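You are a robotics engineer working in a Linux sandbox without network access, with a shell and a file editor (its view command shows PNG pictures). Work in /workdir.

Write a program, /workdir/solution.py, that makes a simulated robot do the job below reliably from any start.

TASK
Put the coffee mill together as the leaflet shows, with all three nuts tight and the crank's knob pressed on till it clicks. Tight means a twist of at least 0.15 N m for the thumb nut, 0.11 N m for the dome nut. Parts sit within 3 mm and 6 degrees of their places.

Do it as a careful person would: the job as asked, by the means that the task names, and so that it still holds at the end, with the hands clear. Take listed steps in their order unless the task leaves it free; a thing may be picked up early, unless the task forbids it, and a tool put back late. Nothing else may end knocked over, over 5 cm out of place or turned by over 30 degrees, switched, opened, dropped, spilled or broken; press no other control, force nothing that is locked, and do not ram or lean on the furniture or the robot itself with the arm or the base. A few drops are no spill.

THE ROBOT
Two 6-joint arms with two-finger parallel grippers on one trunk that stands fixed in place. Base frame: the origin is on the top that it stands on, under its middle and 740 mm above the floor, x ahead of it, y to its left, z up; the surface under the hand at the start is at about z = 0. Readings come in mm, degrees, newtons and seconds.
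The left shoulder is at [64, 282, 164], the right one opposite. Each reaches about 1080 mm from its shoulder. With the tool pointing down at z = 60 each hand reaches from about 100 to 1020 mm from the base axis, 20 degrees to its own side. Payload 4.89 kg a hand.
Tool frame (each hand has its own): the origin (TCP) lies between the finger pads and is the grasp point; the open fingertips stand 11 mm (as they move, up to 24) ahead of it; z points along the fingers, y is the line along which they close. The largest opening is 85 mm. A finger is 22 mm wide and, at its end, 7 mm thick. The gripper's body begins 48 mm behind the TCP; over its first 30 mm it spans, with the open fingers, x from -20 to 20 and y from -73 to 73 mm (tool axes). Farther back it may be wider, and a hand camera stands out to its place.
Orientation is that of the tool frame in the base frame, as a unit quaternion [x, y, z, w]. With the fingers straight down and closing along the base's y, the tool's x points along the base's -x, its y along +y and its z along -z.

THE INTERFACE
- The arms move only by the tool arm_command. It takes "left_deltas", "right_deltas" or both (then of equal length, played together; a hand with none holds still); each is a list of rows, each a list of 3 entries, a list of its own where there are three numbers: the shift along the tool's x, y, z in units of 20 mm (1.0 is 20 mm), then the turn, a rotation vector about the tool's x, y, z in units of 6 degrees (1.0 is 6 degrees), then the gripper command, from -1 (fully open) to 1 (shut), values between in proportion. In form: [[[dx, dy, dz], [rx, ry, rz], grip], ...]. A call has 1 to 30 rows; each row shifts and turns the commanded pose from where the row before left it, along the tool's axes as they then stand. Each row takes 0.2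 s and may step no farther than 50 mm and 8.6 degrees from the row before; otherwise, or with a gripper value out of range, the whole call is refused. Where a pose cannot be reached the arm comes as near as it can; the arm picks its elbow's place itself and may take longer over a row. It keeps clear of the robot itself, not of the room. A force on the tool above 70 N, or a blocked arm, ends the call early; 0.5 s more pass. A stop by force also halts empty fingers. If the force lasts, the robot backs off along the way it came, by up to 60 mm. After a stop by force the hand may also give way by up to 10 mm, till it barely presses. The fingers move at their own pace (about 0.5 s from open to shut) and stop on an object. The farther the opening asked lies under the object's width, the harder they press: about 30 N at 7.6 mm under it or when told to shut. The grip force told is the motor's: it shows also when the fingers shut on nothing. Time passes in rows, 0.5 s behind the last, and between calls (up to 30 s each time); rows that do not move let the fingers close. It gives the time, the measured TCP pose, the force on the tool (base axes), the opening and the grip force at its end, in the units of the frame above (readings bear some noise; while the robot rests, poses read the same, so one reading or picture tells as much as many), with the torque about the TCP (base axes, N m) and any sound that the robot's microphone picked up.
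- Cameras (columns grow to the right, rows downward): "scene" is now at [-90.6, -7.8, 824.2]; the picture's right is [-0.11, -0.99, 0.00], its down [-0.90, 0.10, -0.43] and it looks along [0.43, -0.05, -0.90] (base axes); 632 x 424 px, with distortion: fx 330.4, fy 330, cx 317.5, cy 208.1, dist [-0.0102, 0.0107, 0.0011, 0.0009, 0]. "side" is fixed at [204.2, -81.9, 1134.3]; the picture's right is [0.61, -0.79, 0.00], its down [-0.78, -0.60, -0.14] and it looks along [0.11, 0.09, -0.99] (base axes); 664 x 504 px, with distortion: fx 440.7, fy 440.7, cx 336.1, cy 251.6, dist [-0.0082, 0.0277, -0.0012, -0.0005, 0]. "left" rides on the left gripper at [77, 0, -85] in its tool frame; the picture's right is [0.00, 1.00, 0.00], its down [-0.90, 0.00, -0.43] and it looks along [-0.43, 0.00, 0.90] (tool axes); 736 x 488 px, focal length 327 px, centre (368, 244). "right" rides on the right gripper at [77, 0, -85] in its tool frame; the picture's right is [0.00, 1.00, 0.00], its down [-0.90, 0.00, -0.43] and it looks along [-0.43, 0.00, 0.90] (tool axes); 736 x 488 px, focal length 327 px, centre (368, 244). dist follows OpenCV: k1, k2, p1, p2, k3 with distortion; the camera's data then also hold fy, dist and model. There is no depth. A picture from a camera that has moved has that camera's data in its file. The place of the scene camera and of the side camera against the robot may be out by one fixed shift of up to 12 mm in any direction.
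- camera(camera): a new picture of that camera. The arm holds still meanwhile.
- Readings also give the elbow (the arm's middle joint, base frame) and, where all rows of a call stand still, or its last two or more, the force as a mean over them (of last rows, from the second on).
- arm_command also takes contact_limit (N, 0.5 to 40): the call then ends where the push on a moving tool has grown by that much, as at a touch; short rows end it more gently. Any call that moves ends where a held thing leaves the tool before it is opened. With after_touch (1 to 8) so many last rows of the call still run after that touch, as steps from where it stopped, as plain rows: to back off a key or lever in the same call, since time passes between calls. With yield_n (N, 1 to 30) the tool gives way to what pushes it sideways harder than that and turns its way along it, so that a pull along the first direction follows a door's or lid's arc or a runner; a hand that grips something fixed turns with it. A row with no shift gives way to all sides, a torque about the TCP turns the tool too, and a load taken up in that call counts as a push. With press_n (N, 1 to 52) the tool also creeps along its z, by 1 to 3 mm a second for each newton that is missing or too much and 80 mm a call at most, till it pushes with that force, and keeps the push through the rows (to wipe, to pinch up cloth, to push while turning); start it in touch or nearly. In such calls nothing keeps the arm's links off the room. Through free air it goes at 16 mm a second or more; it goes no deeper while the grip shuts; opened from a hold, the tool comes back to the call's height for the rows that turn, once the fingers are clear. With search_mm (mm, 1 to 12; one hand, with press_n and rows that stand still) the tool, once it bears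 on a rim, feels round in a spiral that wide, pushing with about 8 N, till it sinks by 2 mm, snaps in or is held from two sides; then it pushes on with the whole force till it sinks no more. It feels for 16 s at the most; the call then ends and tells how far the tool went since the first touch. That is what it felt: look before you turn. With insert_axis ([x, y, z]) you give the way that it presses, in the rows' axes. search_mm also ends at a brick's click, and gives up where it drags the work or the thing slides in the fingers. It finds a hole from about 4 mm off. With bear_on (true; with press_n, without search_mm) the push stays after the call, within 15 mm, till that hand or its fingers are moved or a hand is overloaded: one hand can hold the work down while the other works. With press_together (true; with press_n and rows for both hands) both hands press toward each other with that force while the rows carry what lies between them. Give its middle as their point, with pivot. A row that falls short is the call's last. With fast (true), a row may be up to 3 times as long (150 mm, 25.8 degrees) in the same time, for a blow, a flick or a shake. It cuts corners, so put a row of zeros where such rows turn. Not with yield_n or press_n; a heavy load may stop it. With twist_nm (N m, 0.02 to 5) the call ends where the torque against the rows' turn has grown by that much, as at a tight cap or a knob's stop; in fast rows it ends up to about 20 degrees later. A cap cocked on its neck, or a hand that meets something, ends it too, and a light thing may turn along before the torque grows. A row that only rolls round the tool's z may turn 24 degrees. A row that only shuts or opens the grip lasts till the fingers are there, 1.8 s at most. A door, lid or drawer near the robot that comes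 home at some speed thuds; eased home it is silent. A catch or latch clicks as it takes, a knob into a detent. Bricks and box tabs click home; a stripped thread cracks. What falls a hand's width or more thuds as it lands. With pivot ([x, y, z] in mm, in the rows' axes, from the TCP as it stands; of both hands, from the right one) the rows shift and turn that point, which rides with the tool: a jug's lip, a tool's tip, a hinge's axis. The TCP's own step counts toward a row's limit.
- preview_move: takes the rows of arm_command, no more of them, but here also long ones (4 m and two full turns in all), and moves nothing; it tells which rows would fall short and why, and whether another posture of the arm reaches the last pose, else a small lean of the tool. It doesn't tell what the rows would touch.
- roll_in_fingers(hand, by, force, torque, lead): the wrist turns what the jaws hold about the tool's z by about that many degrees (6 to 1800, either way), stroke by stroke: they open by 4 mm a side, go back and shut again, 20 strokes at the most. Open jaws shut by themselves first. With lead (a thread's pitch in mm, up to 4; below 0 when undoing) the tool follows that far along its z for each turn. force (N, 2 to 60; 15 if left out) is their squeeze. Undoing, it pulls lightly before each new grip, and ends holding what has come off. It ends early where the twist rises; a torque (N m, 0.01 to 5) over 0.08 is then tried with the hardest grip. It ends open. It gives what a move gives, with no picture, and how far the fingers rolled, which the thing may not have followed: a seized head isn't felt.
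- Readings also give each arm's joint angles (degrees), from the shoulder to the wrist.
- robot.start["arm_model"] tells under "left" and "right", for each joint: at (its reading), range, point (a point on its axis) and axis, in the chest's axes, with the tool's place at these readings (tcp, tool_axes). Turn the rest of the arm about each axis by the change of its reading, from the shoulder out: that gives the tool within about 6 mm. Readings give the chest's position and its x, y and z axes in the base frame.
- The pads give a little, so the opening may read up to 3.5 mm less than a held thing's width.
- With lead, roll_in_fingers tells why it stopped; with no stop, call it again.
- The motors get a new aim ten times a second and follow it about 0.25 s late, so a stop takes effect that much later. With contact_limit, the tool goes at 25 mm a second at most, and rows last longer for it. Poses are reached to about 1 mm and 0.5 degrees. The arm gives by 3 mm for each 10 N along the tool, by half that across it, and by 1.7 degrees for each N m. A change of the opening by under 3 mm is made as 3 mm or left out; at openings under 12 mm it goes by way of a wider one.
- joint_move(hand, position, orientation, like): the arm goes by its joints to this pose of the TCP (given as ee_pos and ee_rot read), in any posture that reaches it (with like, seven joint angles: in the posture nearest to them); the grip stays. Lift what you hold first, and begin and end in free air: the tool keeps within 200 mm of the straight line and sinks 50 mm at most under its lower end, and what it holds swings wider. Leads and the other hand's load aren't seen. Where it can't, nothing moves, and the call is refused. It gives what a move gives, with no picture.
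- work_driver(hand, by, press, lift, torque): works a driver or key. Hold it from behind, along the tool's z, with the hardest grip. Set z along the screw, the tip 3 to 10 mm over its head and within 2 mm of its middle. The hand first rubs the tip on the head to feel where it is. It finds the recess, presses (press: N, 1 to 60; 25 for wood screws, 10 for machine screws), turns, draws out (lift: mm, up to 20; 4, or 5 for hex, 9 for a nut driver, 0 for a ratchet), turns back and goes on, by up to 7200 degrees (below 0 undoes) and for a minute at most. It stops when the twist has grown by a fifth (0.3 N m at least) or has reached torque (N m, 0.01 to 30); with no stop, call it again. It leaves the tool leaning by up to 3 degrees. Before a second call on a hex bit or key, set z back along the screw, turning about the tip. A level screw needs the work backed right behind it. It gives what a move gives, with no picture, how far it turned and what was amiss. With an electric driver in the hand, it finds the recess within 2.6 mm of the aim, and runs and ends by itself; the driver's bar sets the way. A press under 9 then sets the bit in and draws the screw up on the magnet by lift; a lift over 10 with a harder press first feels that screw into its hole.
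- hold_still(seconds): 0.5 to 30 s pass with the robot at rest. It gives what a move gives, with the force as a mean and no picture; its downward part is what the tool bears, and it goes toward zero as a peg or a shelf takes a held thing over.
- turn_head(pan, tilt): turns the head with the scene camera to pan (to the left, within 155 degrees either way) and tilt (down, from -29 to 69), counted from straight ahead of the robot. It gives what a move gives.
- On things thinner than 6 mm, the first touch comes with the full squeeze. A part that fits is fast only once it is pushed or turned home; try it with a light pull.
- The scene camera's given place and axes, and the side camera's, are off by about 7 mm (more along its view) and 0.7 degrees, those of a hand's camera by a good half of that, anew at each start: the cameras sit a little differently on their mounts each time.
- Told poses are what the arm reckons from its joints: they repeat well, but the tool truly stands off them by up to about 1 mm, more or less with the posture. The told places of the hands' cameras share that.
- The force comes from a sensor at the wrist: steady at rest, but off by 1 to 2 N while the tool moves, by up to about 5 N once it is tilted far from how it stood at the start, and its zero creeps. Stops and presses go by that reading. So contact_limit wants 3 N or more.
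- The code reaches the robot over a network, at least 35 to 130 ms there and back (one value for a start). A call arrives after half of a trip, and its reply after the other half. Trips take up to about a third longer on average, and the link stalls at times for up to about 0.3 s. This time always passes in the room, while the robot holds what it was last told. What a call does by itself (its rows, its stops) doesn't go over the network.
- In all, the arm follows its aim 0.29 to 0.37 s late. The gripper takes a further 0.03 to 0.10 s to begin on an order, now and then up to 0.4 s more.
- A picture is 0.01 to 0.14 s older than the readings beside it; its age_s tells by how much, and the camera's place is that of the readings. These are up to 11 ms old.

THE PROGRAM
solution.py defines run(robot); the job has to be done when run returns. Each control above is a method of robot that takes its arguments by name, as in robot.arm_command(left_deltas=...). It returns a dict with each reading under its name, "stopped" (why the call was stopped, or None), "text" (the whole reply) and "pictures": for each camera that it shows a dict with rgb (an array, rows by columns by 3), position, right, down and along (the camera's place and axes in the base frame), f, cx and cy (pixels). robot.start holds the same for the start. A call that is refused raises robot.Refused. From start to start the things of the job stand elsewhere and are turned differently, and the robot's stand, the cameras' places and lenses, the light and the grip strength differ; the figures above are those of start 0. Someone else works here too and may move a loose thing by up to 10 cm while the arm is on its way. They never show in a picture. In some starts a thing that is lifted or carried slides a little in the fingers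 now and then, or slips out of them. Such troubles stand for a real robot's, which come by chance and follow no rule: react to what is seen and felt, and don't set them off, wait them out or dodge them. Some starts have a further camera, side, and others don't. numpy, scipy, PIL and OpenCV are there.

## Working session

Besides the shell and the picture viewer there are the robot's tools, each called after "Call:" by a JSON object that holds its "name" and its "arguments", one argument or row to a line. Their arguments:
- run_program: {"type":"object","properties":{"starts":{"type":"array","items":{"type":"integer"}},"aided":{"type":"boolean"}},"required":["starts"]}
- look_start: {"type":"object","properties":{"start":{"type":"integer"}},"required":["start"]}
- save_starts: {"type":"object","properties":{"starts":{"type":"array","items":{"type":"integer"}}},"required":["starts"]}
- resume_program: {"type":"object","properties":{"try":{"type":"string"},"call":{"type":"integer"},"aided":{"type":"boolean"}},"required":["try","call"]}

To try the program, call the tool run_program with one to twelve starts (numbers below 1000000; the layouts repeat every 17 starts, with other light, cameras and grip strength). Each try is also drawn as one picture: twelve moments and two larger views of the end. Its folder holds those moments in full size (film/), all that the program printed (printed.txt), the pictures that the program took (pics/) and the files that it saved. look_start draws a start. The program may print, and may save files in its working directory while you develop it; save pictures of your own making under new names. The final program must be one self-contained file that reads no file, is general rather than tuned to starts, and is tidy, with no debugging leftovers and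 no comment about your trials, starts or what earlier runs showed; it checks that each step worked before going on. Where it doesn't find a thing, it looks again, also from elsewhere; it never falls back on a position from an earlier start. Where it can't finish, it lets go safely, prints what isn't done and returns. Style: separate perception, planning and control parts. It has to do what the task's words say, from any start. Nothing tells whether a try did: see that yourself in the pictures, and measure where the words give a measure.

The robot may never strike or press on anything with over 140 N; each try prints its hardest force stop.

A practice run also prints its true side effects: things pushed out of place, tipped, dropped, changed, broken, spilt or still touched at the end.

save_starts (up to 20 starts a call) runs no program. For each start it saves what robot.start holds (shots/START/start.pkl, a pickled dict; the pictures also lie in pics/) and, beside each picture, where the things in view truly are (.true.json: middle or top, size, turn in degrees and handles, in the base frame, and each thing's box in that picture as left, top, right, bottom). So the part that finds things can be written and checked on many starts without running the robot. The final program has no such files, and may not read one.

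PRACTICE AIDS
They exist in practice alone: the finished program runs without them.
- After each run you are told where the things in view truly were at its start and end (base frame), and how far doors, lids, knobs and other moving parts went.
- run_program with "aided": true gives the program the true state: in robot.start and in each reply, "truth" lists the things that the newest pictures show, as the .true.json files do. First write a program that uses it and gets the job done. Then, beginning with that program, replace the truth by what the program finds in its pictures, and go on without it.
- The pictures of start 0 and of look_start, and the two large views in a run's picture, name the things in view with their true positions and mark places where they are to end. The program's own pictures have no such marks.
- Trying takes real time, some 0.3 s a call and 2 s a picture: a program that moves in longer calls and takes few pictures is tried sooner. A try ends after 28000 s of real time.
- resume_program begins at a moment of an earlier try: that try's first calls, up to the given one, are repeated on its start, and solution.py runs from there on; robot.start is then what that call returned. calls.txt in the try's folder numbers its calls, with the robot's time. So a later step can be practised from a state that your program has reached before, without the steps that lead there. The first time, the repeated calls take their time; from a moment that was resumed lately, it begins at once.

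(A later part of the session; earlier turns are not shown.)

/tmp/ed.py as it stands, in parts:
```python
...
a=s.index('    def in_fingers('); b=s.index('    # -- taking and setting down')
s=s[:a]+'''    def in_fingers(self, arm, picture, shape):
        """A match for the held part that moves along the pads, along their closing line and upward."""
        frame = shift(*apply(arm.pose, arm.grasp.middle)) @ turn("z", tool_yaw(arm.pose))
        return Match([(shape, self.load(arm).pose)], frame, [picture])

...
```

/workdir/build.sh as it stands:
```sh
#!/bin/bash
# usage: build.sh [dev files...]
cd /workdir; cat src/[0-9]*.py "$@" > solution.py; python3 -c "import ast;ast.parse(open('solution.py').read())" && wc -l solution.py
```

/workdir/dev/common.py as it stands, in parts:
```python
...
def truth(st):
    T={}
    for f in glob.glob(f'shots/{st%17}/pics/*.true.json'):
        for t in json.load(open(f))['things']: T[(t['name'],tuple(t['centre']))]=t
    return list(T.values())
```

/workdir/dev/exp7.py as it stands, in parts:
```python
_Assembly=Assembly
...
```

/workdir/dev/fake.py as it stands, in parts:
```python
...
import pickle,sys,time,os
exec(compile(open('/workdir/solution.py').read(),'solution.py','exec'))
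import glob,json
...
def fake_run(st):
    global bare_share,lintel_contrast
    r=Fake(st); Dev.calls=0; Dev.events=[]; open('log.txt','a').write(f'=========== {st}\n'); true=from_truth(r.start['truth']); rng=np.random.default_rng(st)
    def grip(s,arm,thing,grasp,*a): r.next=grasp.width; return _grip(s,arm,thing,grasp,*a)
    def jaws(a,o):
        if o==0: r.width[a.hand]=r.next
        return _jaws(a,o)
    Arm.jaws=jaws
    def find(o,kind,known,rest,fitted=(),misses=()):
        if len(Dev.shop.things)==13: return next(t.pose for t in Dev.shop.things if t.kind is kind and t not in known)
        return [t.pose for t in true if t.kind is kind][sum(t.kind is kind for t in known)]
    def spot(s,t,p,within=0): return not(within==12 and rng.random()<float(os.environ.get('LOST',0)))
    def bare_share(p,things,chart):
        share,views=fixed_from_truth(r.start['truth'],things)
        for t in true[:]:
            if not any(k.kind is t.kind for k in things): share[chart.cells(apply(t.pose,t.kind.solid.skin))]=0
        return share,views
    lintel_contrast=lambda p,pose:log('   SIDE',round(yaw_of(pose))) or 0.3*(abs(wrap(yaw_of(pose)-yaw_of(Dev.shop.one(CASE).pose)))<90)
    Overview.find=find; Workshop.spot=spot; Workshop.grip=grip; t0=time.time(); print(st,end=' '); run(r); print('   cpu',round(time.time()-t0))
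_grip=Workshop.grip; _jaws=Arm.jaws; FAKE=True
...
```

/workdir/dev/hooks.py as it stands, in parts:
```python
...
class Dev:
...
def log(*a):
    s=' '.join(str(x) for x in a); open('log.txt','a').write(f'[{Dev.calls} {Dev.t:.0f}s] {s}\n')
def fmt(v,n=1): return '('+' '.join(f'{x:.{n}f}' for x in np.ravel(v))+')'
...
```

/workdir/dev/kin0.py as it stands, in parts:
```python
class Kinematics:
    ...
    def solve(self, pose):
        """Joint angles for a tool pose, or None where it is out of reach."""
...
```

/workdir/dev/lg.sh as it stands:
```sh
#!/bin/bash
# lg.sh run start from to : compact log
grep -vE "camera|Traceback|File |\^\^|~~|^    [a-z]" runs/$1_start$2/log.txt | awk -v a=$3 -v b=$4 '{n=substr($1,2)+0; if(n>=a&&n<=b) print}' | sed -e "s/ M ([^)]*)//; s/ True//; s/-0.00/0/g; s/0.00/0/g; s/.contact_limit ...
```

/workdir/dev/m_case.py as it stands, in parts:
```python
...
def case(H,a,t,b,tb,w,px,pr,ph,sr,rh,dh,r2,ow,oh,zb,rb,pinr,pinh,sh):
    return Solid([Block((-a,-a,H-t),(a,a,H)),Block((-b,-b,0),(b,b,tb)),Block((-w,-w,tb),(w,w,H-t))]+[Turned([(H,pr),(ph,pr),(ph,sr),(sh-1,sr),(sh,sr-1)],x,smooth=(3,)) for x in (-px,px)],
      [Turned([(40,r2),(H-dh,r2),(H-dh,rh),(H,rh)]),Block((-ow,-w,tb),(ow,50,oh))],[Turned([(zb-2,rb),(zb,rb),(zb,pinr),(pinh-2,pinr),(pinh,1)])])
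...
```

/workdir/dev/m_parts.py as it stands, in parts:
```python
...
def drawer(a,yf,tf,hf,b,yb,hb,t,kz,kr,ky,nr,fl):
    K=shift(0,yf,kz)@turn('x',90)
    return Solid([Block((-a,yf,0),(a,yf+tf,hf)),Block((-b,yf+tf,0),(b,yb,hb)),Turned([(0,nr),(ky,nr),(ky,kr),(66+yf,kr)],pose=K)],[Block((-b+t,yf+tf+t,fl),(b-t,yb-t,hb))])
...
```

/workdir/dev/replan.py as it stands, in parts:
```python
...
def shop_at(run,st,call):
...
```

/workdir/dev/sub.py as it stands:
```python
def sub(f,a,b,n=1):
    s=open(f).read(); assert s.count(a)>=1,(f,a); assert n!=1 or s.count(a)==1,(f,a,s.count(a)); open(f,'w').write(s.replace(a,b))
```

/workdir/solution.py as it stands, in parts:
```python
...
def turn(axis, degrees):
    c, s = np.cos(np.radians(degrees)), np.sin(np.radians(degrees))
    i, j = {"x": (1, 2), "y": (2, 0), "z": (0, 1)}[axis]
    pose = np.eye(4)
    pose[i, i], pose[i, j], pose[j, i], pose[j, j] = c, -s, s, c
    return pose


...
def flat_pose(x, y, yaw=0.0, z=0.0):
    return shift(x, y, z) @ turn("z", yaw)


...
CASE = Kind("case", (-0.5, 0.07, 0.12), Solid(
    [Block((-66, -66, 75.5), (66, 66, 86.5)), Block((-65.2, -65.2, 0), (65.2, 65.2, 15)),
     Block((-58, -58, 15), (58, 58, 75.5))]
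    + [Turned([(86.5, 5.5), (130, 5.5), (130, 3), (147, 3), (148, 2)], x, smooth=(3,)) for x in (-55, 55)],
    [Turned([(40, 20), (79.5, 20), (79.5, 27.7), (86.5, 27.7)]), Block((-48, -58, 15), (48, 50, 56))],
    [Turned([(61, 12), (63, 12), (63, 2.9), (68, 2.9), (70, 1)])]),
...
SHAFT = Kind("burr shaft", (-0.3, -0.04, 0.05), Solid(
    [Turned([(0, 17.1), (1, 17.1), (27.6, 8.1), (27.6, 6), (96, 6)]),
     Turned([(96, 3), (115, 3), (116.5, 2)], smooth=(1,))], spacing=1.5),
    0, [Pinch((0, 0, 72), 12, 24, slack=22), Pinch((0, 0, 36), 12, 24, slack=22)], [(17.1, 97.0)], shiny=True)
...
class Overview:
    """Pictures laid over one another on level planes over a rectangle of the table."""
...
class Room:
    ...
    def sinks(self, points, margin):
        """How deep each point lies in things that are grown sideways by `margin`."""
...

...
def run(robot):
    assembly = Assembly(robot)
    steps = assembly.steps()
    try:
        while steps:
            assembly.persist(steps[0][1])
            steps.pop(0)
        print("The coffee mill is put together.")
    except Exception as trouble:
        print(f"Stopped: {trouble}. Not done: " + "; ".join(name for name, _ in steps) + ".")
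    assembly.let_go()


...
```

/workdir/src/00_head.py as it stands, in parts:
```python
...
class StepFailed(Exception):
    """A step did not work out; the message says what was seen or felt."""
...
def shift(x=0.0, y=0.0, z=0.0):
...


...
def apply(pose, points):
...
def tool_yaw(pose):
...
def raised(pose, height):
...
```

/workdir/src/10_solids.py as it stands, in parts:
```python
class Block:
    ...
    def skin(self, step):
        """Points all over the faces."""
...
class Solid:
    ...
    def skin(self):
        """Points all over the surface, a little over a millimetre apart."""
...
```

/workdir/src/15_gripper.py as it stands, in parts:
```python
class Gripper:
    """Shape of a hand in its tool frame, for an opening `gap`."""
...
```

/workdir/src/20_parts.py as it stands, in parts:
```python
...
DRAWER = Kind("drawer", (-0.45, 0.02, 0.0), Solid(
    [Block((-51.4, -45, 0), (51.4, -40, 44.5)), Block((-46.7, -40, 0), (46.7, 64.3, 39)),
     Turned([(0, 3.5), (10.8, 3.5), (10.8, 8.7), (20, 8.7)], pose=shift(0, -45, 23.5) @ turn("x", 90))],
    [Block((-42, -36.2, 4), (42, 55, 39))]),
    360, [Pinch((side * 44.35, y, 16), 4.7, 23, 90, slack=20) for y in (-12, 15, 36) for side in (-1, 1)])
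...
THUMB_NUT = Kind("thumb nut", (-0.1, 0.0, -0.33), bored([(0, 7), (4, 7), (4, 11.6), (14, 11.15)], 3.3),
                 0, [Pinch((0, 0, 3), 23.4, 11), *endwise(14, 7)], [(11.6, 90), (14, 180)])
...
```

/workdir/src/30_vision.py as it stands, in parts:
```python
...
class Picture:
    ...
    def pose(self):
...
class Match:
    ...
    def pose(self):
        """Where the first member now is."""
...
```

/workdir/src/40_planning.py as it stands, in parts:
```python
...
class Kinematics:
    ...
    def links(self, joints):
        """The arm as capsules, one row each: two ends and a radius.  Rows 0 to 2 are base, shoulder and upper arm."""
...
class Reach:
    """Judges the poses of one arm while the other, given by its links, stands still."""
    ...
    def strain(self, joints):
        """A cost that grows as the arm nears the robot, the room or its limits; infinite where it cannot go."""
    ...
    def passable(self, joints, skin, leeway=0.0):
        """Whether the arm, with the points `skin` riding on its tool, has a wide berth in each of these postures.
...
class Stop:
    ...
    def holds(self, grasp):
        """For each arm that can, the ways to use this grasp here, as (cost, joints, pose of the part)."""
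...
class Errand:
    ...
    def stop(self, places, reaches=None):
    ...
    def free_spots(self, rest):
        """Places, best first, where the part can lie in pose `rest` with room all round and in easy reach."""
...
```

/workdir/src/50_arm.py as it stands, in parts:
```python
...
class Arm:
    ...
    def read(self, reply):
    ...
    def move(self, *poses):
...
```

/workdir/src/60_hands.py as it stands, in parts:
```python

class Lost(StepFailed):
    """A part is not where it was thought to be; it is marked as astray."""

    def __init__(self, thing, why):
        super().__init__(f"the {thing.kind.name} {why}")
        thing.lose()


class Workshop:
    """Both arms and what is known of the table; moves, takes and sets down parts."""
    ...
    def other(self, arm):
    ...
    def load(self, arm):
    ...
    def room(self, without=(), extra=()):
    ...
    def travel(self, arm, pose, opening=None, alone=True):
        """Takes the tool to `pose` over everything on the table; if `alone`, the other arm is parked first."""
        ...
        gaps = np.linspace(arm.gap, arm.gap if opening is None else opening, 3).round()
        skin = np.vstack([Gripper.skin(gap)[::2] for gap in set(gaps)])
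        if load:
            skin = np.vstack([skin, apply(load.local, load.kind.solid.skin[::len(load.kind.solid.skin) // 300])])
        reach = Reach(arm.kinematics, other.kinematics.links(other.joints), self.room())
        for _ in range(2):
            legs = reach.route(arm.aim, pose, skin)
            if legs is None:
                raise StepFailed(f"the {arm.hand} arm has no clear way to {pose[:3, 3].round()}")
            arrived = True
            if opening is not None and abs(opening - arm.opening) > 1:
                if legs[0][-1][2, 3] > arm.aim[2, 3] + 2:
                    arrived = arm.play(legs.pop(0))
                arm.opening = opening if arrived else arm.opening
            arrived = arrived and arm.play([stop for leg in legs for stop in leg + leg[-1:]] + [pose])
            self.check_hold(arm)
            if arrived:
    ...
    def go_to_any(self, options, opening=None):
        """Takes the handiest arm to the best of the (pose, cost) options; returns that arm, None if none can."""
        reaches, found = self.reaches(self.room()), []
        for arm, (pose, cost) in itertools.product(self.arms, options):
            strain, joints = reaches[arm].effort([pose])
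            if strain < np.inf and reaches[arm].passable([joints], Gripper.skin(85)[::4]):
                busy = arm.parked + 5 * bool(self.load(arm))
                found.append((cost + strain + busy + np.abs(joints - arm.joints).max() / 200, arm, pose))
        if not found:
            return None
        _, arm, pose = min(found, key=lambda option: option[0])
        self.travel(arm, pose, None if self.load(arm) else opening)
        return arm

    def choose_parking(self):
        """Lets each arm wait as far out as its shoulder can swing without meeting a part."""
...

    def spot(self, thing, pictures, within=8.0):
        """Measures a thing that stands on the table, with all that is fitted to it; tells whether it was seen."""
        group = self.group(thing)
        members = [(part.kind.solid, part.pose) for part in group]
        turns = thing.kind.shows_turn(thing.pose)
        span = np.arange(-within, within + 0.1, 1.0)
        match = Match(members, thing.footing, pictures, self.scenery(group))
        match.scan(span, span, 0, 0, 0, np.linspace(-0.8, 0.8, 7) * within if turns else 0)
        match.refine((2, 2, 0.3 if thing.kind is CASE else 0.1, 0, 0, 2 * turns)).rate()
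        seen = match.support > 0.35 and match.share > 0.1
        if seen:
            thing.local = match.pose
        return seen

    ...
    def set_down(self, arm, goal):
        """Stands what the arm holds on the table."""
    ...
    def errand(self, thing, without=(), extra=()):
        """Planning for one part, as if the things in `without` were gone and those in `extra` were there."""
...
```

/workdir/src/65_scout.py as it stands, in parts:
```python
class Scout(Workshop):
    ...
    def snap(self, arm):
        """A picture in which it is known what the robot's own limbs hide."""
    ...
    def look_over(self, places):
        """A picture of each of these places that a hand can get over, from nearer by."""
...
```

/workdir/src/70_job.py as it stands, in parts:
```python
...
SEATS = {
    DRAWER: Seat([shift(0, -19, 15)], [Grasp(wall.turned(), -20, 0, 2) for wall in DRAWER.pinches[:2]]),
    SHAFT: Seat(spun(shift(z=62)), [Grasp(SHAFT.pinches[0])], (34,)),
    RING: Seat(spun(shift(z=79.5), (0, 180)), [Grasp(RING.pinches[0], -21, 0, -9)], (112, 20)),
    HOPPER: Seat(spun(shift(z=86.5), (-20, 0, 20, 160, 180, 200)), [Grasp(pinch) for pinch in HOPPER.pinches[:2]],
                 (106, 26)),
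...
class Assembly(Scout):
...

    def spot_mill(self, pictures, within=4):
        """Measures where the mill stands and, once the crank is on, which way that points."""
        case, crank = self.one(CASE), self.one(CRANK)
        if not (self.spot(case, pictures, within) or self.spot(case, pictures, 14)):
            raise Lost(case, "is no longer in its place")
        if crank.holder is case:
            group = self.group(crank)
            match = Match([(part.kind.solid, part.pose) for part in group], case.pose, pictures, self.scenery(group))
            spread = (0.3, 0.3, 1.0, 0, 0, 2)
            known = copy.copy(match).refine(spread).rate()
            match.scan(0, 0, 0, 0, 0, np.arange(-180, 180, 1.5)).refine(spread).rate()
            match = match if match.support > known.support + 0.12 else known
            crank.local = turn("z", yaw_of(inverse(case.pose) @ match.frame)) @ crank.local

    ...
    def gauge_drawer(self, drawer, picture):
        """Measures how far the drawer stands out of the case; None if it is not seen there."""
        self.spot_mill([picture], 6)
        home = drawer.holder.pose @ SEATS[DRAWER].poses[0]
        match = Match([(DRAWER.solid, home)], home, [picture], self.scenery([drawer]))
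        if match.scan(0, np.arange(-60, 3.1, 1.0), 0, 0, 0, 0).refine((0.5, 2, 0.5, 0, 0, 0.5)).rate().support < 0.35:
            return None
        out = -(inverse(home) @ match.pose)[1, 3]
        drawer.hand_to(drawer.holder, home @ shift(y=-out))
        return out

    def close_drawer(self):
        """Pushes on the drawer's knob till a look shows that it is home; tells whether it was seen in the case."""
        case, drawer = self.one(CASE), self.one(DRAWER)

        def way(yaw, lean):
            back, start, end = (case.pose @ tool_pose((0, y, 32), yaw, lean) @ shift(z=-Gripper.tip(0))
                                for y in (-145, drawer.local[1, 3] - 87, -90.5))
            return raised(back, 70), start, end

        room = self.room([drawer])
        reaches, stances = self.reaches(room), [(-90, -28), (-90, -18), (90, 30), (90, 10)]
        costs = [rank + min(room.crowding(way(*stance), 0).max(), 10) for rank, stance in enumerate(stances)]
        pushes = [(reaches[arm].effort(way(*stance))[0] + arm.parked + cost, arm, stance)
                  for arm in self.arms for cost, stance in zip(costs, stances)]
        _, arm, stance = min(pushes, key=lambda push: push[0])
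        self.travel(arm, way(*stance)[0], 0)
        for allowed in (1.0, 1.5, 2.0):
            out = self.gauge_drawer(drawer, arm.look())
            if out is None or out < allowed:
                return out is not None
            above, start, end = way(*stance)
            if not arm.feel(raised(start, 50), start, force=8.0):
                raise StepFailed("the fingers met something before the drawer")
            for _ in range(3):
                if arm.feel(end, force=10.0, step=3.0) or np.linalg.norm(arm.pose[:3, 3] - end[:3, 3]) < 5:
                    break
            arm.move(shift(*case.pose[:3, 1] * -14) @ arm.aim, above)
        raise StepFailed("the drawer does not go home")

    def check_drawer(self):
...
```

```bash
cd /workdir; n=$(grep -m1 TROUBLE runs/022_start123/log.txt | sed 's/\[\([0-9]*\).*/\1/'); dev/lg.sh 022 123 $((n-8)) $((n+30)) | head -70; sed -n 1,60p src/65_scout.py; cat dev/replan.py
```

```text
[134 334s] r 1  pos (232.6 -103.8 155.4) F (0.9 1.0 1.1) gap 41.6
[135 335s] r 3  pos (232.4 -104.2 215.5) F (0.9 0.7 -0.1) gap 41.6
[136 335s]     spot case change (0.10 0.25 0.05 0 0 -0.05) at (232.7 -103.8 -0.7) sup 0.79/0.93
[136 335s]     LEAVE bridge sup 0.79/0.93 0.83/0.93
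[136 335s] CHECKPOINT bridge
[136 335s] TAKE thumb nut right cost 1.2 lean 0 touch 11.0 yaw -75>-98 from (485 118 0) to (212 -53 138) cpu 141
[137 340s] r 15  pos (484.4 118.1 68.0) F (0.7 0.3 0.7) gap 41.6
[138 340s]     spot thumb nut change (2.83 -10.43 -0.01 0 0 0) at (487.5 108.1 0.0) sup 0.36/1.00
[139 343s] r 12 {cl: 8.0} pos (487.4 108.4 27.4) F (1.0 0.7 1.2) gap 41.6
[140 344s] r 1  pos (487.4 108.4 27.4) F (0.7 0.5 1.3) gap 0.0
[141 346s] r 1  pos (487.4 108.4 27.4) F (1.1 0.6 1.0) gap 42.0
[142 347s] r 3  pos (487.5 108.4 68.3) F (0.6 0.7 -0.1) gap 42.0
[142 347s] TROUBLE the thumb nut is not as it seemed: the fingers closed to 0.0 mm on it
[142 347s] RECOVER
[143 350s] r 10  pos (436.8 47.8 230.5) F (-0.1 0.1 1.1) gap 85.2
[144 350s] TROUBLE in recovery the right arm has no clear way to [547. 108. 230.]
[144 350s] RECOVER
[145 354s] r 7  pos (436.8 47.9 230.5) F (0.0 0.2 0.9) gap 85.2
[146 354s] TROUBLE in recovery the right arm has no clear way to [547. 108. 230.]
[146 354s] RECOVER
[147 357s] r 7  pos (436.8 47.8 230.5) F (-0.1 0.2 1.0) gap 85.2
[148 357s] TROUBLE in recovery the right arm has no clear way to [547. 108. 230.]
[148 357s] RECOVER
[149 360s] r 7  pos (436.8 47.8 230.5) F (0.1 0.4 0.9) gap 85.2
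[150 360s] TROUBLE in recovery the right arm has no clear way to [547. 108. 230.]
[150 360s] RECOVER
[151 364s] r 7  pos (436.8 47.8 230.5) F (-0.2 0.3 0.8) gap 85.2
[152 364s] TROUBLE in recovery the right arm has no clear way to [547. 108. 230.]
[152 364s] RECOVER
[153 368s] r 7  pos (436.8 47.8 230.5) F (0.0 0.2 0.9) gap 85.2
[154 368s] TROUBLE in recovery the right arm has no clear way to [547. 108. 230.]
[154 368s] RECOVER
[155 371s] r 7  pos (436.8 47.9 230.5) F (0.2 0.2 0.9) gap 85.2
[156 371s] TROUBLE in recovery the right arm has no clear way to [547. 108. 230.]
[156 371s] RECOVER
[157 374s] r 7  pos (436.8 47.8 230.5) F (-0.2 0.2 0.7) gap 85.2
[158 374s] TROUBLE in recovery the right arm has no clear way to [547. 108. 230.]
[158 374s] RECOVER
[159 378s] r 7  pos (436.8 47.9 230.5) F (0.0 0.2 0.7) gap 85.2
[160 378s] TROUBLE in recovery the right arm has no clear way to [547. 108. 230.]
[161 384s] r 19  pos (420.1 -461.2 379.5) F (1.4 1.3 0.1) gap 85.2


class Scout(Workshop):
    """Finds the parts on the table, at first and whenever one has gone astray."""
    STATIONS = [(460, -400, 60), (420, -280, 30), (380, 80, -30), (460, -160, 60), (260, -160, 150), (260, -340, 120)]
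    CLOSER = [(x, y) for y in range(-440, 441, 220) for x in ((160, 320, 470) if abs(y) < 300 else (300, 470))]
    TABLE = (0, -600), (640, 600)

    def snap(self, arm):
        """A picture in which it is known what the robot's own limbs hide."""
        other, picture = self.other(arm), arm.look()
        picture.limbs = Limbs(np.vstack([Room.MAST, arm.kinematics.links(arm.joints)[:6],
                                         other.kinematics.links(other.joints)]))
        return picture

    def survey(self):
        """Pictures of the whole table from high above, by both hands."""
        pictures = []
        for arm in sorted(self.arms, key=lambda arm: arm.parked):
            for x, y, yaw in self.STATIONS:
                pose = tool_pose((x, arm.kinematics.side * y, 330), arm.kinematics.side * yaw, -25)
                self.travel(arm, pose, None if self.load(arm) else 85)
                pictures.append(self.snap(arm))
        return pictures

    def look_over(self, places):
        """A picture of each of these places that a hand can get over, from nearer by."""
        pictures = []
        for place in places:
            options = [(tool_pose((*place, z), yaw, lean) @ shift(back), abs(lean + 25) / 20 + z / 60 + back / 60)
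                       for z in (230, 320) for yaw in range(0, 360, 30) for lean, back in ((-25, 0), (0, 0), (0, 120))]
            arm = self.go_to_any(options, 85)
            if arm:
                pictures.append(self.snap(arm))
        return pictures

    def look_round(self, arm, point):
        """Three pictures with the open hand over a point, the wrist turned between them."""
        middle = arm.kinematics.solve(tool_pose(point, 90 * arm.kinematics.side))
        if middle is None:
            raise StepFailed(f"the {arm.hand} arm does not reach {np.round(point)}")
        pictures = []
        for spin in np.array([-70, 0, 70]) * (-1 if arm.joints[5] > 0 else 1):
            self.travel(arm, arm.kinematics.frames(np.r_[middle[:5], spin])[5], 85)
            pictures.append(arm.look())
        return pictures

    def discover(self, kinds, overview):
        """Adds a part of each of these kinds to the things; looks again from nearer by for those not seen."""
        for again in (False, True):
            overview, missing = Overview(self.look_over(self.CLOSER), *self.TABLE) if again else overview, []
            for kind in kinds:
                pose = overview.find(kind, self.things, kind.usual_rest)
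                if pose is None:
                    missing.append(kind)
                else:
                    self.things.append(Thing(kind, pose))
            if not missing:
                return
            kinds = missing
# replan.py kindprefix run:start:call -> runs stage() on the fake robot from the believed state after that look
import sys; __name__='m'
exec(open('/workdir/dev/fake.py').read())
def shop_at(run,st,call):
    D=f'/workdir/runs/{run}_start{st}'; ev=pickle.load(open(D+'/events.pkl','rb')); e=min(ev,key=lambda e:abs(e['call']-int(call)))
    d=pickle.load(open(D+'/ck_parts.pkl','rb')); r=Fake(int(st)%17); r.start.update(d['model']); r.kin={h:Kinematics(r.start,h) for h in HANDS}
    for h,t in zip(HANDS,e['tools']): r.pose[h]=t
    r.start.update(r.reply()); s=Assembly(r); restore_things(s,e['after']); s.fixed=cv2.imdecode(d['fixed'],-1).astype(np.float32); s.depth=d['depth']
    for a,(aim,o,m,pk) in zip(s.arms,d['arms']): a.parking=pk
    def grip(s,arm,thing,grasp,*a): r.next=grasp.width; return _grip(s,arm,thing,grasp,*a)
    def jaws(a,o):
        if o==0: r.width[a.hand]=r.next
        return _jaws(a,o)
    Arm.jaws=jaws; Workshop.grip=grip; Workshop.spot=lambda *a,**k:True
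    return s,e
if sys.argv[0].endswith('replan.py'):
    os.makedirs('/tmp/fk3',exist_ok=True); os.chdir('/tmp/fk3')
    for a in sys.argv[1:]:
        open('log.txt','w'); pre,*a=a.split(':'); s,e=shop_at(*a); kind=[k for k in KINDS if k.name.startswith(pre)][0]
        t=min((t for t in s.things if t.kind is kind),key=lambda t:t.pose[2,2]); t0=time.time()
        print('==',kind.name,a,t.pose[:3,3].round(),'up %.2f'%t.pose[2,2],'reach',s.errand(t).within_reach())
        try: s.stage(t,SEATS[kind].grasps,[(p,0.0) for p in spun(shift(330,0,200))],[(0,0,20)]); print('ok')
        except StepFailed as x: print('FAILED',x)
        print(''.join(l[:150]+'\n'*(len(l)>150) for l in open('log.txt') if 'TAKE' in l or 'DRAG' in l),'t %.0f'%(time.time()-t0))
```

```bash
cd /workdir; sed -n 150,295p src/60_hands.py; sed -n 260,343p src/40_planning.py
```

```text
        """A match for the held part that moves along the pads, along their closing line and upward."""
        frame = shift(*apply(arm.pose, arm.grasp.middle)) @ turn("z", tool_yaw(arm.pose))
        return Match([(shape, self.load(arm).pose)], frame, [picture])

    def gauge_gripped(self, arm):
        """Measures where the fingers have taken a part that still stands."""
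        load, picture = self.load(arm), arm.look()
        match = self.in_fingers(arm, picture, load.kind.solid).scan(np.arange(-4, 4.1, 0.5), 0, 0, 0, 0, 0, blur=1.0)
        match.refine((1, 0.3, 0, 0, 0, 0.5 * bool(load.kind.period)), (3, 2, 2, 1.5)).rate()
        if match.support > 0.3:
            load.hand_to(arm, match.pose)
        arm.taken, arm.imprint = load.local, Imprint(picture, load.kind.solid, load.pose)

    def gauge_carried(self, arm, picture):
        """Measures the held part anew; returns how far it has slid or swung since it was taken, in mm or degrees.

        Reflections can feign a move, so a shiny part, and one that has seemed to slide before, need more proof.
        """
        load, near = self.load(arm), np.arange(-3, 3.1, 0.5)
        spin, doubt = 0.3 * bool(load.kind.period), 0.14 * (1 + load.kind.shiny) + 0.06 * load.slides
        firm, shifted, slid = (self.in_fingers(arm, picture, arm.imprint) for _ in range(3))
        firm.refine((0.15, 0.2, 0.15, 0, 0.1, spin), (2, 2, 1.5, 1.5))
        shifted.scan(near, 0, near, 0, (-3, 0, 3), 0, blur=1.0).refine((1, 0.2, 1, 0.3, 1.5, spin), (3, 2, 2, 1.5))
        slid.scan(0, 0, np.arange(-12, 2.1, 0.5), 0, np.arange(-14, 14.1, 2.0), 0, blur=1.0)
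        slid.refine((0.2, 0.2, 1.5, 0.3, 1.5, spin), (3, 2, 2, 1.5))
        match = max((firm, shifted, slid), key=lambda match: match.rate().support - doubt * (match is not firm))
        if match.support > 0.3:
            load.hand_to(arm, match.pose)
        grip = shift(*arm.grasp.middle)
        drift = untwist(inverse(grip) @ load.local @ inverse(arm.taken) @ grip)
        return max(np.linalg.norm(drift[:3]), np.linalg.norm(drift[3:]))

    # -- taking and setting down ----------------------------------------------

    def grip(self, arm, thing, grasp, tool, height):
        """Comes down from `height` over the pose `tool` and shuts the fingers on the thing there."""
        arm.feel(raised(tool, height), tool, force=8.0)
        why = "is not free: the fingers do not get down to it"
        if arm.pose[2, 3] < tool[2, 3] + 2.5:
            arm.jaws(0)
            arm.grasp, why = grasp, f"is not as it seemed: the fingers closed to {arm.gap:.1f} mm on it"
            if max(grasp.width - 4, 0.25 * grasp.width) < arm.gap < grasp.width + 2:
                return
            arm.jaws(grasp.opening)
        arm.move(raised(tool, height))
        raise Lost(thing, why) if thing.holder is None else StepFailed(f"the {thing.kind.name} {why}")

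    def take(self, thing, plan, alone=True):
        """Grips the thing as planned, after a last look at it."""
        arm, grasp = plan.arm, plan.grasp
        thing.local = plan.source
        tool = thing.pose @ grasp.tool
        top = apply(thing.pose, thing.kind.solid.skin)[:, 2].max()
        height = np.clip(top + 45 - tool[2, 3], 40, 80)
        try:
            self.travel(arm, raised(tool, height), grasp.opening, alone)
            self.confirm(thing, arm.look())
            tool = thing.pose @ grasp.tool
            self.grip(arm, thing, grasp, tool, height)
        except StepFailed:
            self.shunned.append(tool)
            raise
        off = apply(inverse(arm.pose), tool[:3, 3])
        thing.holder, thing.local = arm, shift(off[0], 0, off[2]) @ inverse(grasp.tool)
        self.gauge_gripped(arm)

    def release(self, arm, holder=None, pose=None):
        self.load(arm).hand_to(holder, pose)
        arm.jaws(arm.grasp.opening)

    def set_down(self, arm, goal):
        """Stands what the arm holds on the table."""
        thing = self.load(arm)
        self.travel(arm, raised(goal, 25) @ inverse(thing.local))
        self.gauge_carried(arm, arm.look())
        arm.feel(raised(goal, 12) @ inverse(thing.local), raised(goal, -5) @ inverse(thing.local),
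                 force=8.0 if thing.kind is CASE else 4.0)
        self.check_hold(arm)
        if thing.pose[2, 3] - goal[2, 3] > 10:
            self.reserved.append(Thing(thing.kind, goal))
            raise StepFailed(f"the {thing.kind.name} came down on something")
        self.release(arm, None, goal)

    def carry(self, thing, plan):
        self.take(thing, plan)
        self.set_down(plan.arm, plan.goal)
        if min(plan.source[2, 2], plan.goal[2, 2]) < 0.95:
            self.examine(thing)

    def put_away(self, arm):
        """Sets what the arm holds on a free spot."""
        thing = self.load(arm)
        errand = self.errand(thing)
        for rest in thing.kind.rests:
            holds = errand.stop(itertools.islice(errand.free_spots(rest), 60)).holds(arm.grasp).get(arm)
            if holds:
                return self.set_down(arm, min(holds, key=lambda hold: hold[0])[2])
        raise StepFailed(f"there is no free spot for the {thing.kind.name}")

    # -- fetching -------------------------------------------------------------

    def errand(self, thing, without=(), extra=()):
        """Planning for one part, as if the things in `without` were gone and those in `extra` were there."""
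        room = self.room([thing, *without], extra)
        spare = self.room([thing, *without], [*extra, *self.reserved])
        return Errand(thing, room, spare, self.reaches(room), self.one(CASE).pose[:2, 3])

    def make_room(self, thing):
        """Moves away a neighbour that keeps the hands from the thing."""
        loose = [part for part in self.things if part.holder is None and part is not thing and part.kind is not CASE]
        loose.sort(key=lambda part: np.linalg.norm(part.pose[:2, 3] - thing.pose[:2, 3]))
        for count in range(1, 4):
            if self.errand(thing, loose[:count]).within_reach():
                for part in reversed(loose[:count]):
                    plan = self.errand(part).aside()
                    if plan is not None:
                        return self.carry(part, plan)
        raise Lost(thing, "lies where no hand can get at it")

    def move_aside(self, thing):
        for _ in range(4):
            plan = self.errand(thing).aside()
            if plan is not None:
                return self.carry(thing, plan)
            self.make_room(thing)
        raise StepFailed(f"there is no free spot for the {thing.kind.name}")

    def stage(self, thing, grasps, places, way, reaches=None):
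        """Plans to bring the thing to one of the places at the mill; first moves it to a handier spot if need be.

        If `reaches` are given, they hold for that last transfer.
        """
        for attempt in range(8):
            errand = self.errand(thing)
            target = Stop(places, self.room([thing] + self.group(self.one(CASE))), reaches or errand.reaches, way)
            if not any(target.holds(grasp) for grasp in grasps):
                break
            plan = errand.onward(thing.pose, target, grasps) if thing.upright else None
            relay = errand.relay(target, grasps) if plan is None or plan.cost - plan.grasp.cost > 5 + attempt else None
            if relay is not None:
                self.carry(thing, relay)
            elif plan is not None:
                return plan
            else:
                self.make_room(thing)
        raise StepFailed(f"no hand can bring the {thing.kind.name} to its place")

    def __init__(self, thing, room, spare, reaches, near):
        self.thing, self.kind, self.room, self.spare, self.reaches, self.near = (
            thing, thing.kind, room, spare, reaches, near)
        self.here = self.stop([(thing.pose, 0.0)])

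    def stop(self, places, reaches=None):
        return Stop([(pose @ spin, cost) for pose, cost in places for spin in self.kind.spins_in(pose)],
                    self.room, reaches or self.reaches)

    def onward(self, pose, target, grasps):
        """The best transfer to `target` with the part lying in this pose."""
        return cheapest_transfer(self.stop([(pose, 0.0)], target.reaches), target, grasps)

    def within_reach(self):
        return any(self.here.holds(grasp) for grasp in self.kind.grasps)

    def free_spots(self, rest):
        """Places, best first, where the part can lie in pose `rest` with room all round and in easy reach."""
        solid, spots = self.kind.solid, []
        outline = apply(rest, solid.skin[::len(solid.skin) // 150]) * [1, 1, 0]
        yaws = np.arange(0, self.kind.period or 360, 30) if self.kind.shows_turn(rest) else [0]
        for x, y, yaw in itertools.product(np.arange(230, self.room.depth - 110, 25), np.arange(-450, 451, 25), yaws):
            pose = flat_pose(x, y, yaw) @ shift(*-outline.mean(axis=0))
            points, place = apply(pose, outline), pose[:2, 3]
            if np.hypot(x - 60, abs(y) - 420) > 285 and self.spare.sinks(points, 20).max() <= 0:
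                crowded = sum((self.spare.sinks(points, margin) > 0).mean() ** 0.3 for margin in (32, 45))
                travel = np.linalg.norm(place - self.thing.pose[:2, 3]) + np.linalg.norm(place - self.near)
                spots.append((pose @ rest, crowded + travel / 500 + abs(x - 340) / 300, (x, y, yaw)))
        chosen = []
        for pose, cost, (x, y, yaw) in sorted(spots, key=lambda spot: spot[1]):
            if all(yaw != other[2] or np.hypot(x - other[0], y - other[1]) > 55 for other in chosen):
                chosen.append((x, y, yaw))
                yield pose, cost

    def aside(self):
        """A transfer to any free spot."""
        for rest in self.kind.rests_toward(self.thing.pose):
            spots = self.stop(itertools.islice(self.free_spots(rest), 60))
            plan = cheapest_transfer(self.here, spots, self.kind.grasps)
            if plan is not None:
                return plan
        return None

    def relay(self, target, grasps):
        """A transfer to a spot from which the part can go on to `target`, at once or by further spots."""
        for rest in self.kind.rests_toward(self.thing.pose):
            onward = ((pose, cost, self.onward(pose, target, grasps))
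                      for pose, cost in itertools.islice(self.free_spots(rest), 150))
            spots = ((pose, cost + 0.7 * plan.cost) for pose, cost, plan in onward if plan is not None)
            count = 4 + 60 // len(self.kind.spins_in(rest))
            target, grasps = self.stop(itertools.islice(spots, count)), self.kind.grasps
            plan = cheapest_transfer(self.here, target, grasps)
            if plan is not None:
                return plan
        return None


def footprint(low, high, step=10.0):
    """Points all over a rectangle on the table."""
    axes = [np.linspace(a, b, 2 + int((b - a) / step)) for a, b in zip(low[:2], high[:2])]
    return np.stack(np.meshgrid(*axes, [0.0]), -1).reshape(-1, 3)


def stands(case, loose, room):
    """Poses for the case with a lane for the drawer before it, best first, each with the parts that are in the way."""
    under = footprint((-66, -66), (66, 66))
    lane = footprint((-56, -205), (56, -66))
    rooms = [Room(np.zeros_like(room.heights), [thing], room.depth) for thing in loose]
    grid = itertools.product(np.arange(260, room.depth - 200, 20), np.arange(-100, 101, 20), np.arange(0, 360, 15))
    poses = np.array([case.footing] + [flat_pose(*place) for place in grid])
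    under, lane = (points @ poses[:, :3, :3].transpose(0, 2, 1) + poses[:, None, :3, 3] for points in (under, lane))
    costs = np.hypot(poses[:, 0, 3] - 330, poses[:, 1, 3]) / 200
    costs[1:] += 1.2 + np.abs([wrap(yaw_of(pose) - yaw_of(poses[0])) for pose in poses[1:]]) / 500
    costs[(room.sinks(under, 20).max(axis=1) > 0) | (room.sinks(lane, 20).max(axis=1) > 0)] = np.inf
    blocked = []
    for thing, alone in zip(loose, rooms):
        covered = alone.sinks(under, 20).max(axis=1) > 0
        covered[0] = False
        in_lane = alone.sinks(lane, 45 if alone.heights.max() > 60 else 14).max(axis=1) > 0
        blocked.append(covered | (in_lane & (thing.kind is not DRAWER)))
    costs += np.sum(blocked, axis=0)
    for k in np.argsort(costs)[:np.isfinite(costs).sum()]:
        yield poses[k], [thing for thing, flags in zip(loose, blocked) if flags[k]]
```

```bash
cd /workdir; nproc; cat > /tmp/c.py <<'E'
import sys; exec(open('/workdir/dev/replan.py').read())
os.makedirs('/tmp/fk3',exist_ok=True); os.chdir('/tmp/fk3')
s,e=shop_at('022','123','144'); print('depth',s.depth,e['call'])
_t=Workshop.travel
def t(s,arm,pose,*a,**k):
    print('travel',arm.hand,pose[:3,3].round(),round(tool_yaw(pose)),round(np.degrees(np.arccos(-pose[2,2]))),arm.kinematics.solve(pose).round())
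    try: _t(s,arm,pose,*a,**k)
    except StepFailed as x:
        r=Reach(arm.kinematics, s.other(arm).kinematics.links(s.other(arm).joints), s.room()); print(x,'from',arm.joints.round())
        for h in (0,20,40,80,120,200):
            q=arm.kinematics.solve(raised(pose,h)); print(h,r.strain(q),[r.passable([q],Gripper.skin(85)[::k]) for k in(4,2,1)],apply(raised(pose,h),Gripper.skin(85))[:,0].max())
        raise
Workshop.travel=t
s.look_over(np.array([487.5,108.1]) + [(-50, -60), (60, 0), (-50, 60)])
E
python3 /tmp/c.py 2>&1 | grep -v "^  " | tail -20
```

```text
2
depth 610.0 144
travel right [438.  48. 230.] -90 25 [ 29.   7. 107. 127.  68. 122.]
travel left [420. 320. 380.] 0 0 [ -5. -19. 101.  82.  90.  -5.]
travel right [548. 108. 230.] 180 25 [  42.   25.   85.  129.  106. -141.]
travel right [438. 168. 230.] 180 25 [  53.   24.   86.  125.  110. -130.]
```

```bash
cd /workdir; cat >> /tmp/c.py <<'E'
for call in ('144','146'):
    s,e=shop_at('022','123',call)
    nut=min((t for t in s.things if t.kind is THUMB_NUT),key=lambda t:-t.pose[0,3]); print('nut',nut.pose[:3,3],[a.parking[:3,3] for a in s.arms],[a.aim[:3,3].round() for a in s.arms])
    s.choose_parking(); print([a.parking[:3,3] for a in s.arms])
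    try: s.look_over(nut.pose[:2,3] + [(60, 0)])
    except StepFailed as x: print('FAIL',x)
E
python3 /tmp/c.py 2>&1 | grep -v "^  " | tail -22
```

```text
nut [ 4.87455155e+02  1.08062987e+02 -1.99999814e-01] [array([420., 320., 380.]), array([ 420., -320.,  380.])] [array([419., 462., 380.]), array([437.,  48., 231.])]
[array([420., 460., 380.]), array([ 420., -460.,  380.])]
travel right [547. 108. 230.] 120 25 [ 44.  37.  60.  90. 114. -74.]
the right arm has no clear way to [547. 108. 230.] from [ 29.   7. 107. 127.  68. 122.]
0 0.0 [True, False, False] 612.36997423362
20 0.0 [True, False, False] 612.36997423362
40 0.0 [True, False, False] 612.36997423362
80 0.0 [True, False, False] 612.36997423362
120 0.0 [True, False, False] 612.36997423362
200 0.9523869064821838 [True, False, False] 612.36997423362
FAIL the right arm has no clear way to [547. 108. 230.]
nut [ 4.87455155e+02  1.08062987e+02 -1.99999814e-01] [array([420., 320., 380.]), array([ 420., -320.,  380.])] [array([419., 462., 380.]), array([437.,  48., 231.])]
[array([420., 460., 380.]), array([ 420., -460.,  380.])]
travel right [547. 108. 230.] 120 25 [ 44.  37.  60.  90. 114. -74.]
the right arm has no clear way to [547. 108. 230.] from [ 29.   7. 107. 127.  68. 122.]
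0 0.0 [True, False, False] 612.36997423362
20 0.0 [True, False, False] 612.36997423362
40 0.0 [True, False, False] 612.36997423362
80 0.0 [True, False, False] 612.36997423362
120 0.0 [True, False, False] 612.36997423362
200 0.9523869064821838 [True, False, False] 612.36997423362
FAIL the right arm has no clear way to [547. 108. 230.]
```

```bash
cd /workdir; grep -n "class StepFailed" -B2 -A6 src/*.py; python3 - <<'E'
exec(open('dev/sub.py').read())
f='src/60_hands.py'
sub(f,'''class Lost(StepFailed):''','''class NoWay(StepFailed):
    """An arm has no clear way to a pose, and has not moved."""


class Lost(StepFailed):''')
sub(f,'raise StepFailed(f"the {arm.hand} arm has no clear way','raise NoWay(f"the {arm.hand} arm has no clear way')
sub(f,'''        if not found:
            return None
        _, arm, pose = min(found, key=lambda option: option[0])
        self.travel(arm, pose, None if self.load(arm) else opening)
        return arm
''','''        for _, arm, pose in sorted(found, key=lambda option: option[0])[:8]:
            with contextlib.suppress(NoWay):
                self.travel(arm, pose, None if self.load(arm) else opening)
                return arm
        return None
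''')
sub(f,"Gripper.skin(85)[::4])","Gripper.skin(85)[::2])")
sub(f,'''            holds = errand.stop(itertools.islice(errand.free_spots(rest), 60)).holds(arm.grasp).get(arm)
            if holds:
                return self.set_down(arm, min(holds, key=lambda hold: hold[0])[2])
''','''            holds = errand.stop(itertools.islice(errand.free_spots(rest), 60)).holds(arm.grasp).get(arm, [])
            for _, _, goal in sorted(holds, key=lambda hold: hold[0])[:8]:
                with contextlib.suppress(NoWay):
                    return self.set_down(arm, goal)
''')
sub(f,'''    def spot(self, thing, pictures, within=8.0):
        """Measures a thing that stands on the table, with all that is fitted to it; tells whether it was seen."""
        group = self.group(thing)
''','''    def spot(self, thing, pictures, within=8.0, without=()):
        """Measures a thing that stands on the table, with what is fitted to it; tells whether it was seen."""
        group = [part for part in self.group(thing) if part not in without]
''')
f='src/65_scout.py'
sub(f,'''                self.travel(arm, pose, None if self.load(arm) else 85)
                pictures.append(self.snap(arm))
''','''                with contextlib.suppress(NoWay):
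                    self.travel(arm, pose, None if self.load(arm) else 85)
                    pictures.append(self.snap(arm))
''')
f='src/70_job.py'
sub(f,'''    def spot_mill(self, pictures, within=4):''','''    def spot_mill(self, pictures, within=4, without=()):''')
sub(f,'''        if not (self.spot(case, pictures, within) or self.spot(case, pictures, 14)):''','''        if not any(self.spot(case, pictures, span, without) for span in (within, 14)):''')
sub(f,"self.spot_mill([picture], 6)\n        home","self.spot_mill([picture], 6, [drawer])\n        home")
sub(f,'''            arm.move(shift(*case.pose[:3, 1] * -14) @ arm.aim, above)
        raise''','''            arm.move(shift(*case.pose[:3, 1] * -14) @ arm.aim, above)
            drawer.local = SEATS[DRAWER].poses[0]
        raise''')
sub('dev/fake.py','def spot(s,t,p,within=0):','def spot(s,t,p,within=0,without=()):')
E
./build.sh dev/hooks.py dev/exp7.py dev/exp8.py; python3 /tmp/c.py 2>&1 | grep -v "^  " | tail -6; sed -n 1,60p src/35_search.py
```

```text
src/00_head.py-22-
src/00_head.py-23-
src/00_head.py:24:class StepFailed(Exception):
src/00_head.py-25-    """A step did not work out; the message says what was seen or felt."""
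src/00_head.py-26-
src/00_head.py-27-
src/00_head.py-28-# =============================================================================
src/00_head.py-29-# Geometry
src/00_head.py-30-# =============================================================================
2568 solution.py
nut [ 4.87455155e+02  1.08062987e+02 -1.99999814e-01] [array([420., 320., 380.]), array([ 420., -320.,  380.])] [array([419., 462., 380.]), array([437.,  48., 231.])]
[array([420., 460., 380.]), array([ 420., -460.,  380.])]
travel right [547. 108. 230.] 150 25 [  44.   30.   74.  111.  114. -107.]
nut [ 4.87455155e+02  1.08062987e+02 -1.99999814e-01] [array([420., 320., 380.]), array([ 420., -320.,  380.])] [array([419., 462., 380.]), array([437.,  48., 231.])]
[array([420., 460., 380.]), array([ 420., -460.,  380.])]
travel right [547. 108. 230.] 150 25 [  44.   30.   74.  111.  114. -107.]


TALL = 280.0


class Overview:
    """Pictures laid over one another on level planes over a rectangle of the table."""
    RIM = 48

    def __init__(self, pictures, low, high):
        self.pictures, self.chart, self.layers = pictures, Chart(2.0, low, high), {}
        self.wide = Chart(2.0, np.subtract(low, 2 * self.RIM), np.add(high, 2 * self.RIM + 2))

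    def layer(self, height):
        """The two channels of the mean edge field at this height."""
        if height not in self.layers:
            masks = [picture.laid(picture.clear, self.wide, height)[..., None] > 0.99 for picture in self.pictures]
            field = sum(edge_field(picture.laid(picture.tones, self.wide, height), 0.06) * mask
                        for picture, mask in zip(self.pictures, masks))
            self.layers[height] = cv2.split(cv2.GaussianBlur(np.float32(field / (sum(masks) + 0.7)), (0, 0), 0.7))
        return self.layers[height]

    def response(self, points, tangents):
        """For each cell, how well the pictures' edges run along these edges if they are put there."""
        total, (rows, columns) = np.zeros(self.chart.shape, np.float32), self.chart.shape
        weights = doubled(unit(tangents[:, :2]) * [1, -1]) / len(points)
        for (i, j), z, pair in zip(np.round(points[:, :2] / 2).astype(int) + self.RIM, points[:, 2], weights):
            for plane, weight in zip(self.layer(5 * round(z / 5)), pair):
                cv2.scaleAdd(plane[i:i + rows, j:j + columns], weight, total, total)
        return total

    def likely_places(self, kind, rest):
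        """Where the part's view from above fits, best first, as a level frame at its middle and its pose."""
        rest = kind.lying(rest)
        points, tangents = kind.solid.edges(apply(inverse(rest), (0, 0, 5000)))
        few = np.random.default_rng(0).permutation(len(points))[:90]
        points, tangents = apply(rest, points[few]), tangents[few] @ rest[:3, :3].T
        step = min(20.0, 230 / np.linalg.norm(points[:, :2], axis=1).max())
        yaws = np.arange(0, kind.period or 360, step) if kind.shows_turn(rest) else np.zeros(1)
        peaks = []
        for sector in np.array_split(yaws, min(len(yaws), 6)):
            responses = np.array([self.response(apply(turn("z", yaw), points), apply(turn("z", yaw), tangents))
                                  for yaw in sector])
            best = responses.max(axis=0)
            tops = (best == cv2.dilate(best, np.ones((11, 11), np.uint8))) & (best > 0.1)
            peaks += zip(-best[tops], *self.chart.places[tops].T, sector[responses[:, tops].argmax(axis=0)])
        return ((flat_pose(*peak[1:]), flat_pose(*peak[1:]) @ rest) for peak in sorted(peaks))

    def find(self, kind, known, likely_rest, fitted=(), misses=()):
        """The pose of a part of this kind, with the things `fitted` to it, clear of the `known` ones; else None.

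        Places far from the known things count less, since the parts of one kit lie together, and so do the
        `misses`, where it was not to be had before.
        """
        others = [(thing.kind.solid, thing.pose) for thing in known]
        taken = np.zeros(self.chart.shape, np.uint8)
        for solid, pose in others:
            cells = np.transpose(self.chart.cells(apply(pose, solid.skin[::7]))[::-1])
            cv2.fillConvexPoly(taken, cv2.convexHull(cells.astype(np.int32)), 1)
        best = (0.0, None)
```

```bash
cd /workdir; cat > dev/monte.py <<'E'
# random moves and drops on the kinematic stand-in: looks for planning dead ends
import sys,io
__name__='m'
src=open('/workdir/dev/fake.py').read().replace("/workdir/solution.py","/tmp/devbuild.py").replace("Overview.find=find; Workshop.spot=spot;","install(r,rng,find,true);").replace("default_rng(st)","default_rng(SEED)")
exec(src)
P=float(os.environ.get('P',1))
def free_pose(shop,thing,make,rng):
    room=shop.room(shop.group(thing))
    for _ in range(200):
        pose=make(); pts=apply(pose,thing.kind.solid.skin[::7])*[1,1,0]
        if pts[:,0].min()>20 and pts[:,0].max()<min(shop.depth,600) and np.abs(pts[:,1]).max()<520 and room.sinks(pts,3).max()<=0 and np.hypot(pts[:,0]-60,np.abs(pts[:,1])-420).min()>(215 if thing.kind in(CASE,SHAFT) else 90): return pose
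def step(rng):
    a=rng.uniform(0,6.283); return rng.uniform(20,100)*np.array([np.cos(a),np.sin(a)])
_travel=Workshop.travel
def install(r,rng,find0,true):
    def find(o,kind,known,rest,fitted=(),misses=()):
        if len(Dev.shop.things)<13: return find0(o,kind,known,rest)
        t=next(t for t in Dev.shop.things if t.kind is kind and t not in known and (t.astray or getattr(t,'truth',None) is not None))
        p=getattr(t,'truth',None); t.truth=None; return t.pose if p is None else p
    def spot(s,t,p,within=0,without=()):
        if len(s.things)==13 and getattr(t,'truth',None) is None and not any(s.load(a) and s.load(a).kind is CASE for a in s.arms):
            if rng.random()<P*(0.06 if within==12 else 0.006 if t.kind is CASE and within!=14 and not(len(s.group(t))>11 and not any(a.parked for a in s.arms)) else 0):
                t.truth=free_pose(s,t,lambda:shift(*step(rng))@shift(*t.pose[:2,3])@turn('z',rng.uniform(-15,15))@shift(*-t.pose[:2,3])@t.pose,rng)
                if t.truth is not None: log('MOVED',t.kind.name,fmt(t.truth[:3,3],0))
        return getattr(t,'truth',None) is None
    def travel(s,arm,pose,*a,**k):
        t=s.load(arm)
        if t and t.kind is not CASE and rng.random()<P*0.06:
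            def make():
                at=arm.aim[:2,3]+rng.random()*(pose-arm.aim)[:2,3]+rng.normal(0,35,2); rest=t.kind.rests[rng.integers(len(t.kind.rests))]
                return flat_pose(*at,rng.uniform(0,360))@rest
            p=free_pose(s,t,make,rng)
            if p is not None:
                w=r.width[arm.hand]; r.width[arm.hand]=0
                try: _travel(s,arm,pose,*a,**k)
                except Lost: t.truth=p; log('DROPPED',t.kind.name,fmt(p[:3,3],0),'up %.2f'%p[2,2]); raise
                except NoWay: r.width[arm.hand]=w; raise
        return _travel(s,arm,pose,*a,**k)
    Overview.find=find; Workshop.spot=spot; Workshop.travel=travel
_per=_Assembly.persist
D='/tmp/mc'; os.makedirs(D,exist_ok=True)
for SEED in range(int(sys.argv[1]),int(sys.argv[2]),int(sys.argv[3]) if sys.argv[3:] else 1):
    os.makedirs(f'{D}/{SEED}',exist_ok=True); os.chdir(f'{D}/{SEED}'); open('log.txt','w')
    out=io.StringIO()
    with contextlib.redirect_stdout(out): fake_run(SEED%17)
    txt=out.getvalue(); open('printed.txt','w').write(txt)
    if os.path.exists('events.pkl') and 'put together' in txt: os.remove('events.pkl')
    last=[l for l in txt.split('\n') if 'Stopped' in l]
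    print(SEED,SEED%17,'ok' if not last else last[0].split('Stopped')[1].split(';')[0],'retries',txt.count('Trying'),txt.split()[-1],flush=True)
E
cat src/[0-9]*.py dev/hooks.py dev/exp7.py > /tmp/devbuild.py; export OMP_NUM_THREADS=1; (timeout 500 python3 dev/monte.py 0 40 2 > /tmp/mc0.txt 2>&1 &) ; timeout 500 python3 dev/monte.py 1 40 2 > /tmp/mc1.txt 2>&1; cat /tmp/mc0.txt /tmp/mc1.txt
```

```text
0 0 ok retries 3 59
2 2 ok retries 3 32
4 4 ok retries 1 35
6 6 ok retries 3 52
8 8 ok retries 0 37
10 10 ok retries 0 28
12 12 ok retries 1 22
14 14 ok retries 5 69
16 16 ok retries 2 28
18 1 ok retries 6 90
20 3 ok retries 2 28
1 1 ok retries 3 48
3 3 ok retries 2 34
5 5 ok retries 6 72
7 7 ok retries 6 60
9 9 ok retries 3 38
11 11 ok retries 6 63
13 13 ok retries 3 34
15 15 ok retries 2 49
17 0 ok retries 3 37
```

```bash
cd /workdir; export OMP_NUM_THREADS=1; P=2 nohup python3 dev/monte.py 100 260 2 > /tmp/mc0.txt 2>&1 &
cd /workdir; OMP_NUM_THREADS=1 P=2 nohup python3 dev/monte.py 101 260 2 > /tmp/mc1.txt 2>&1 &
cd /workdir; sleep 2
```

```text
(no output)
```

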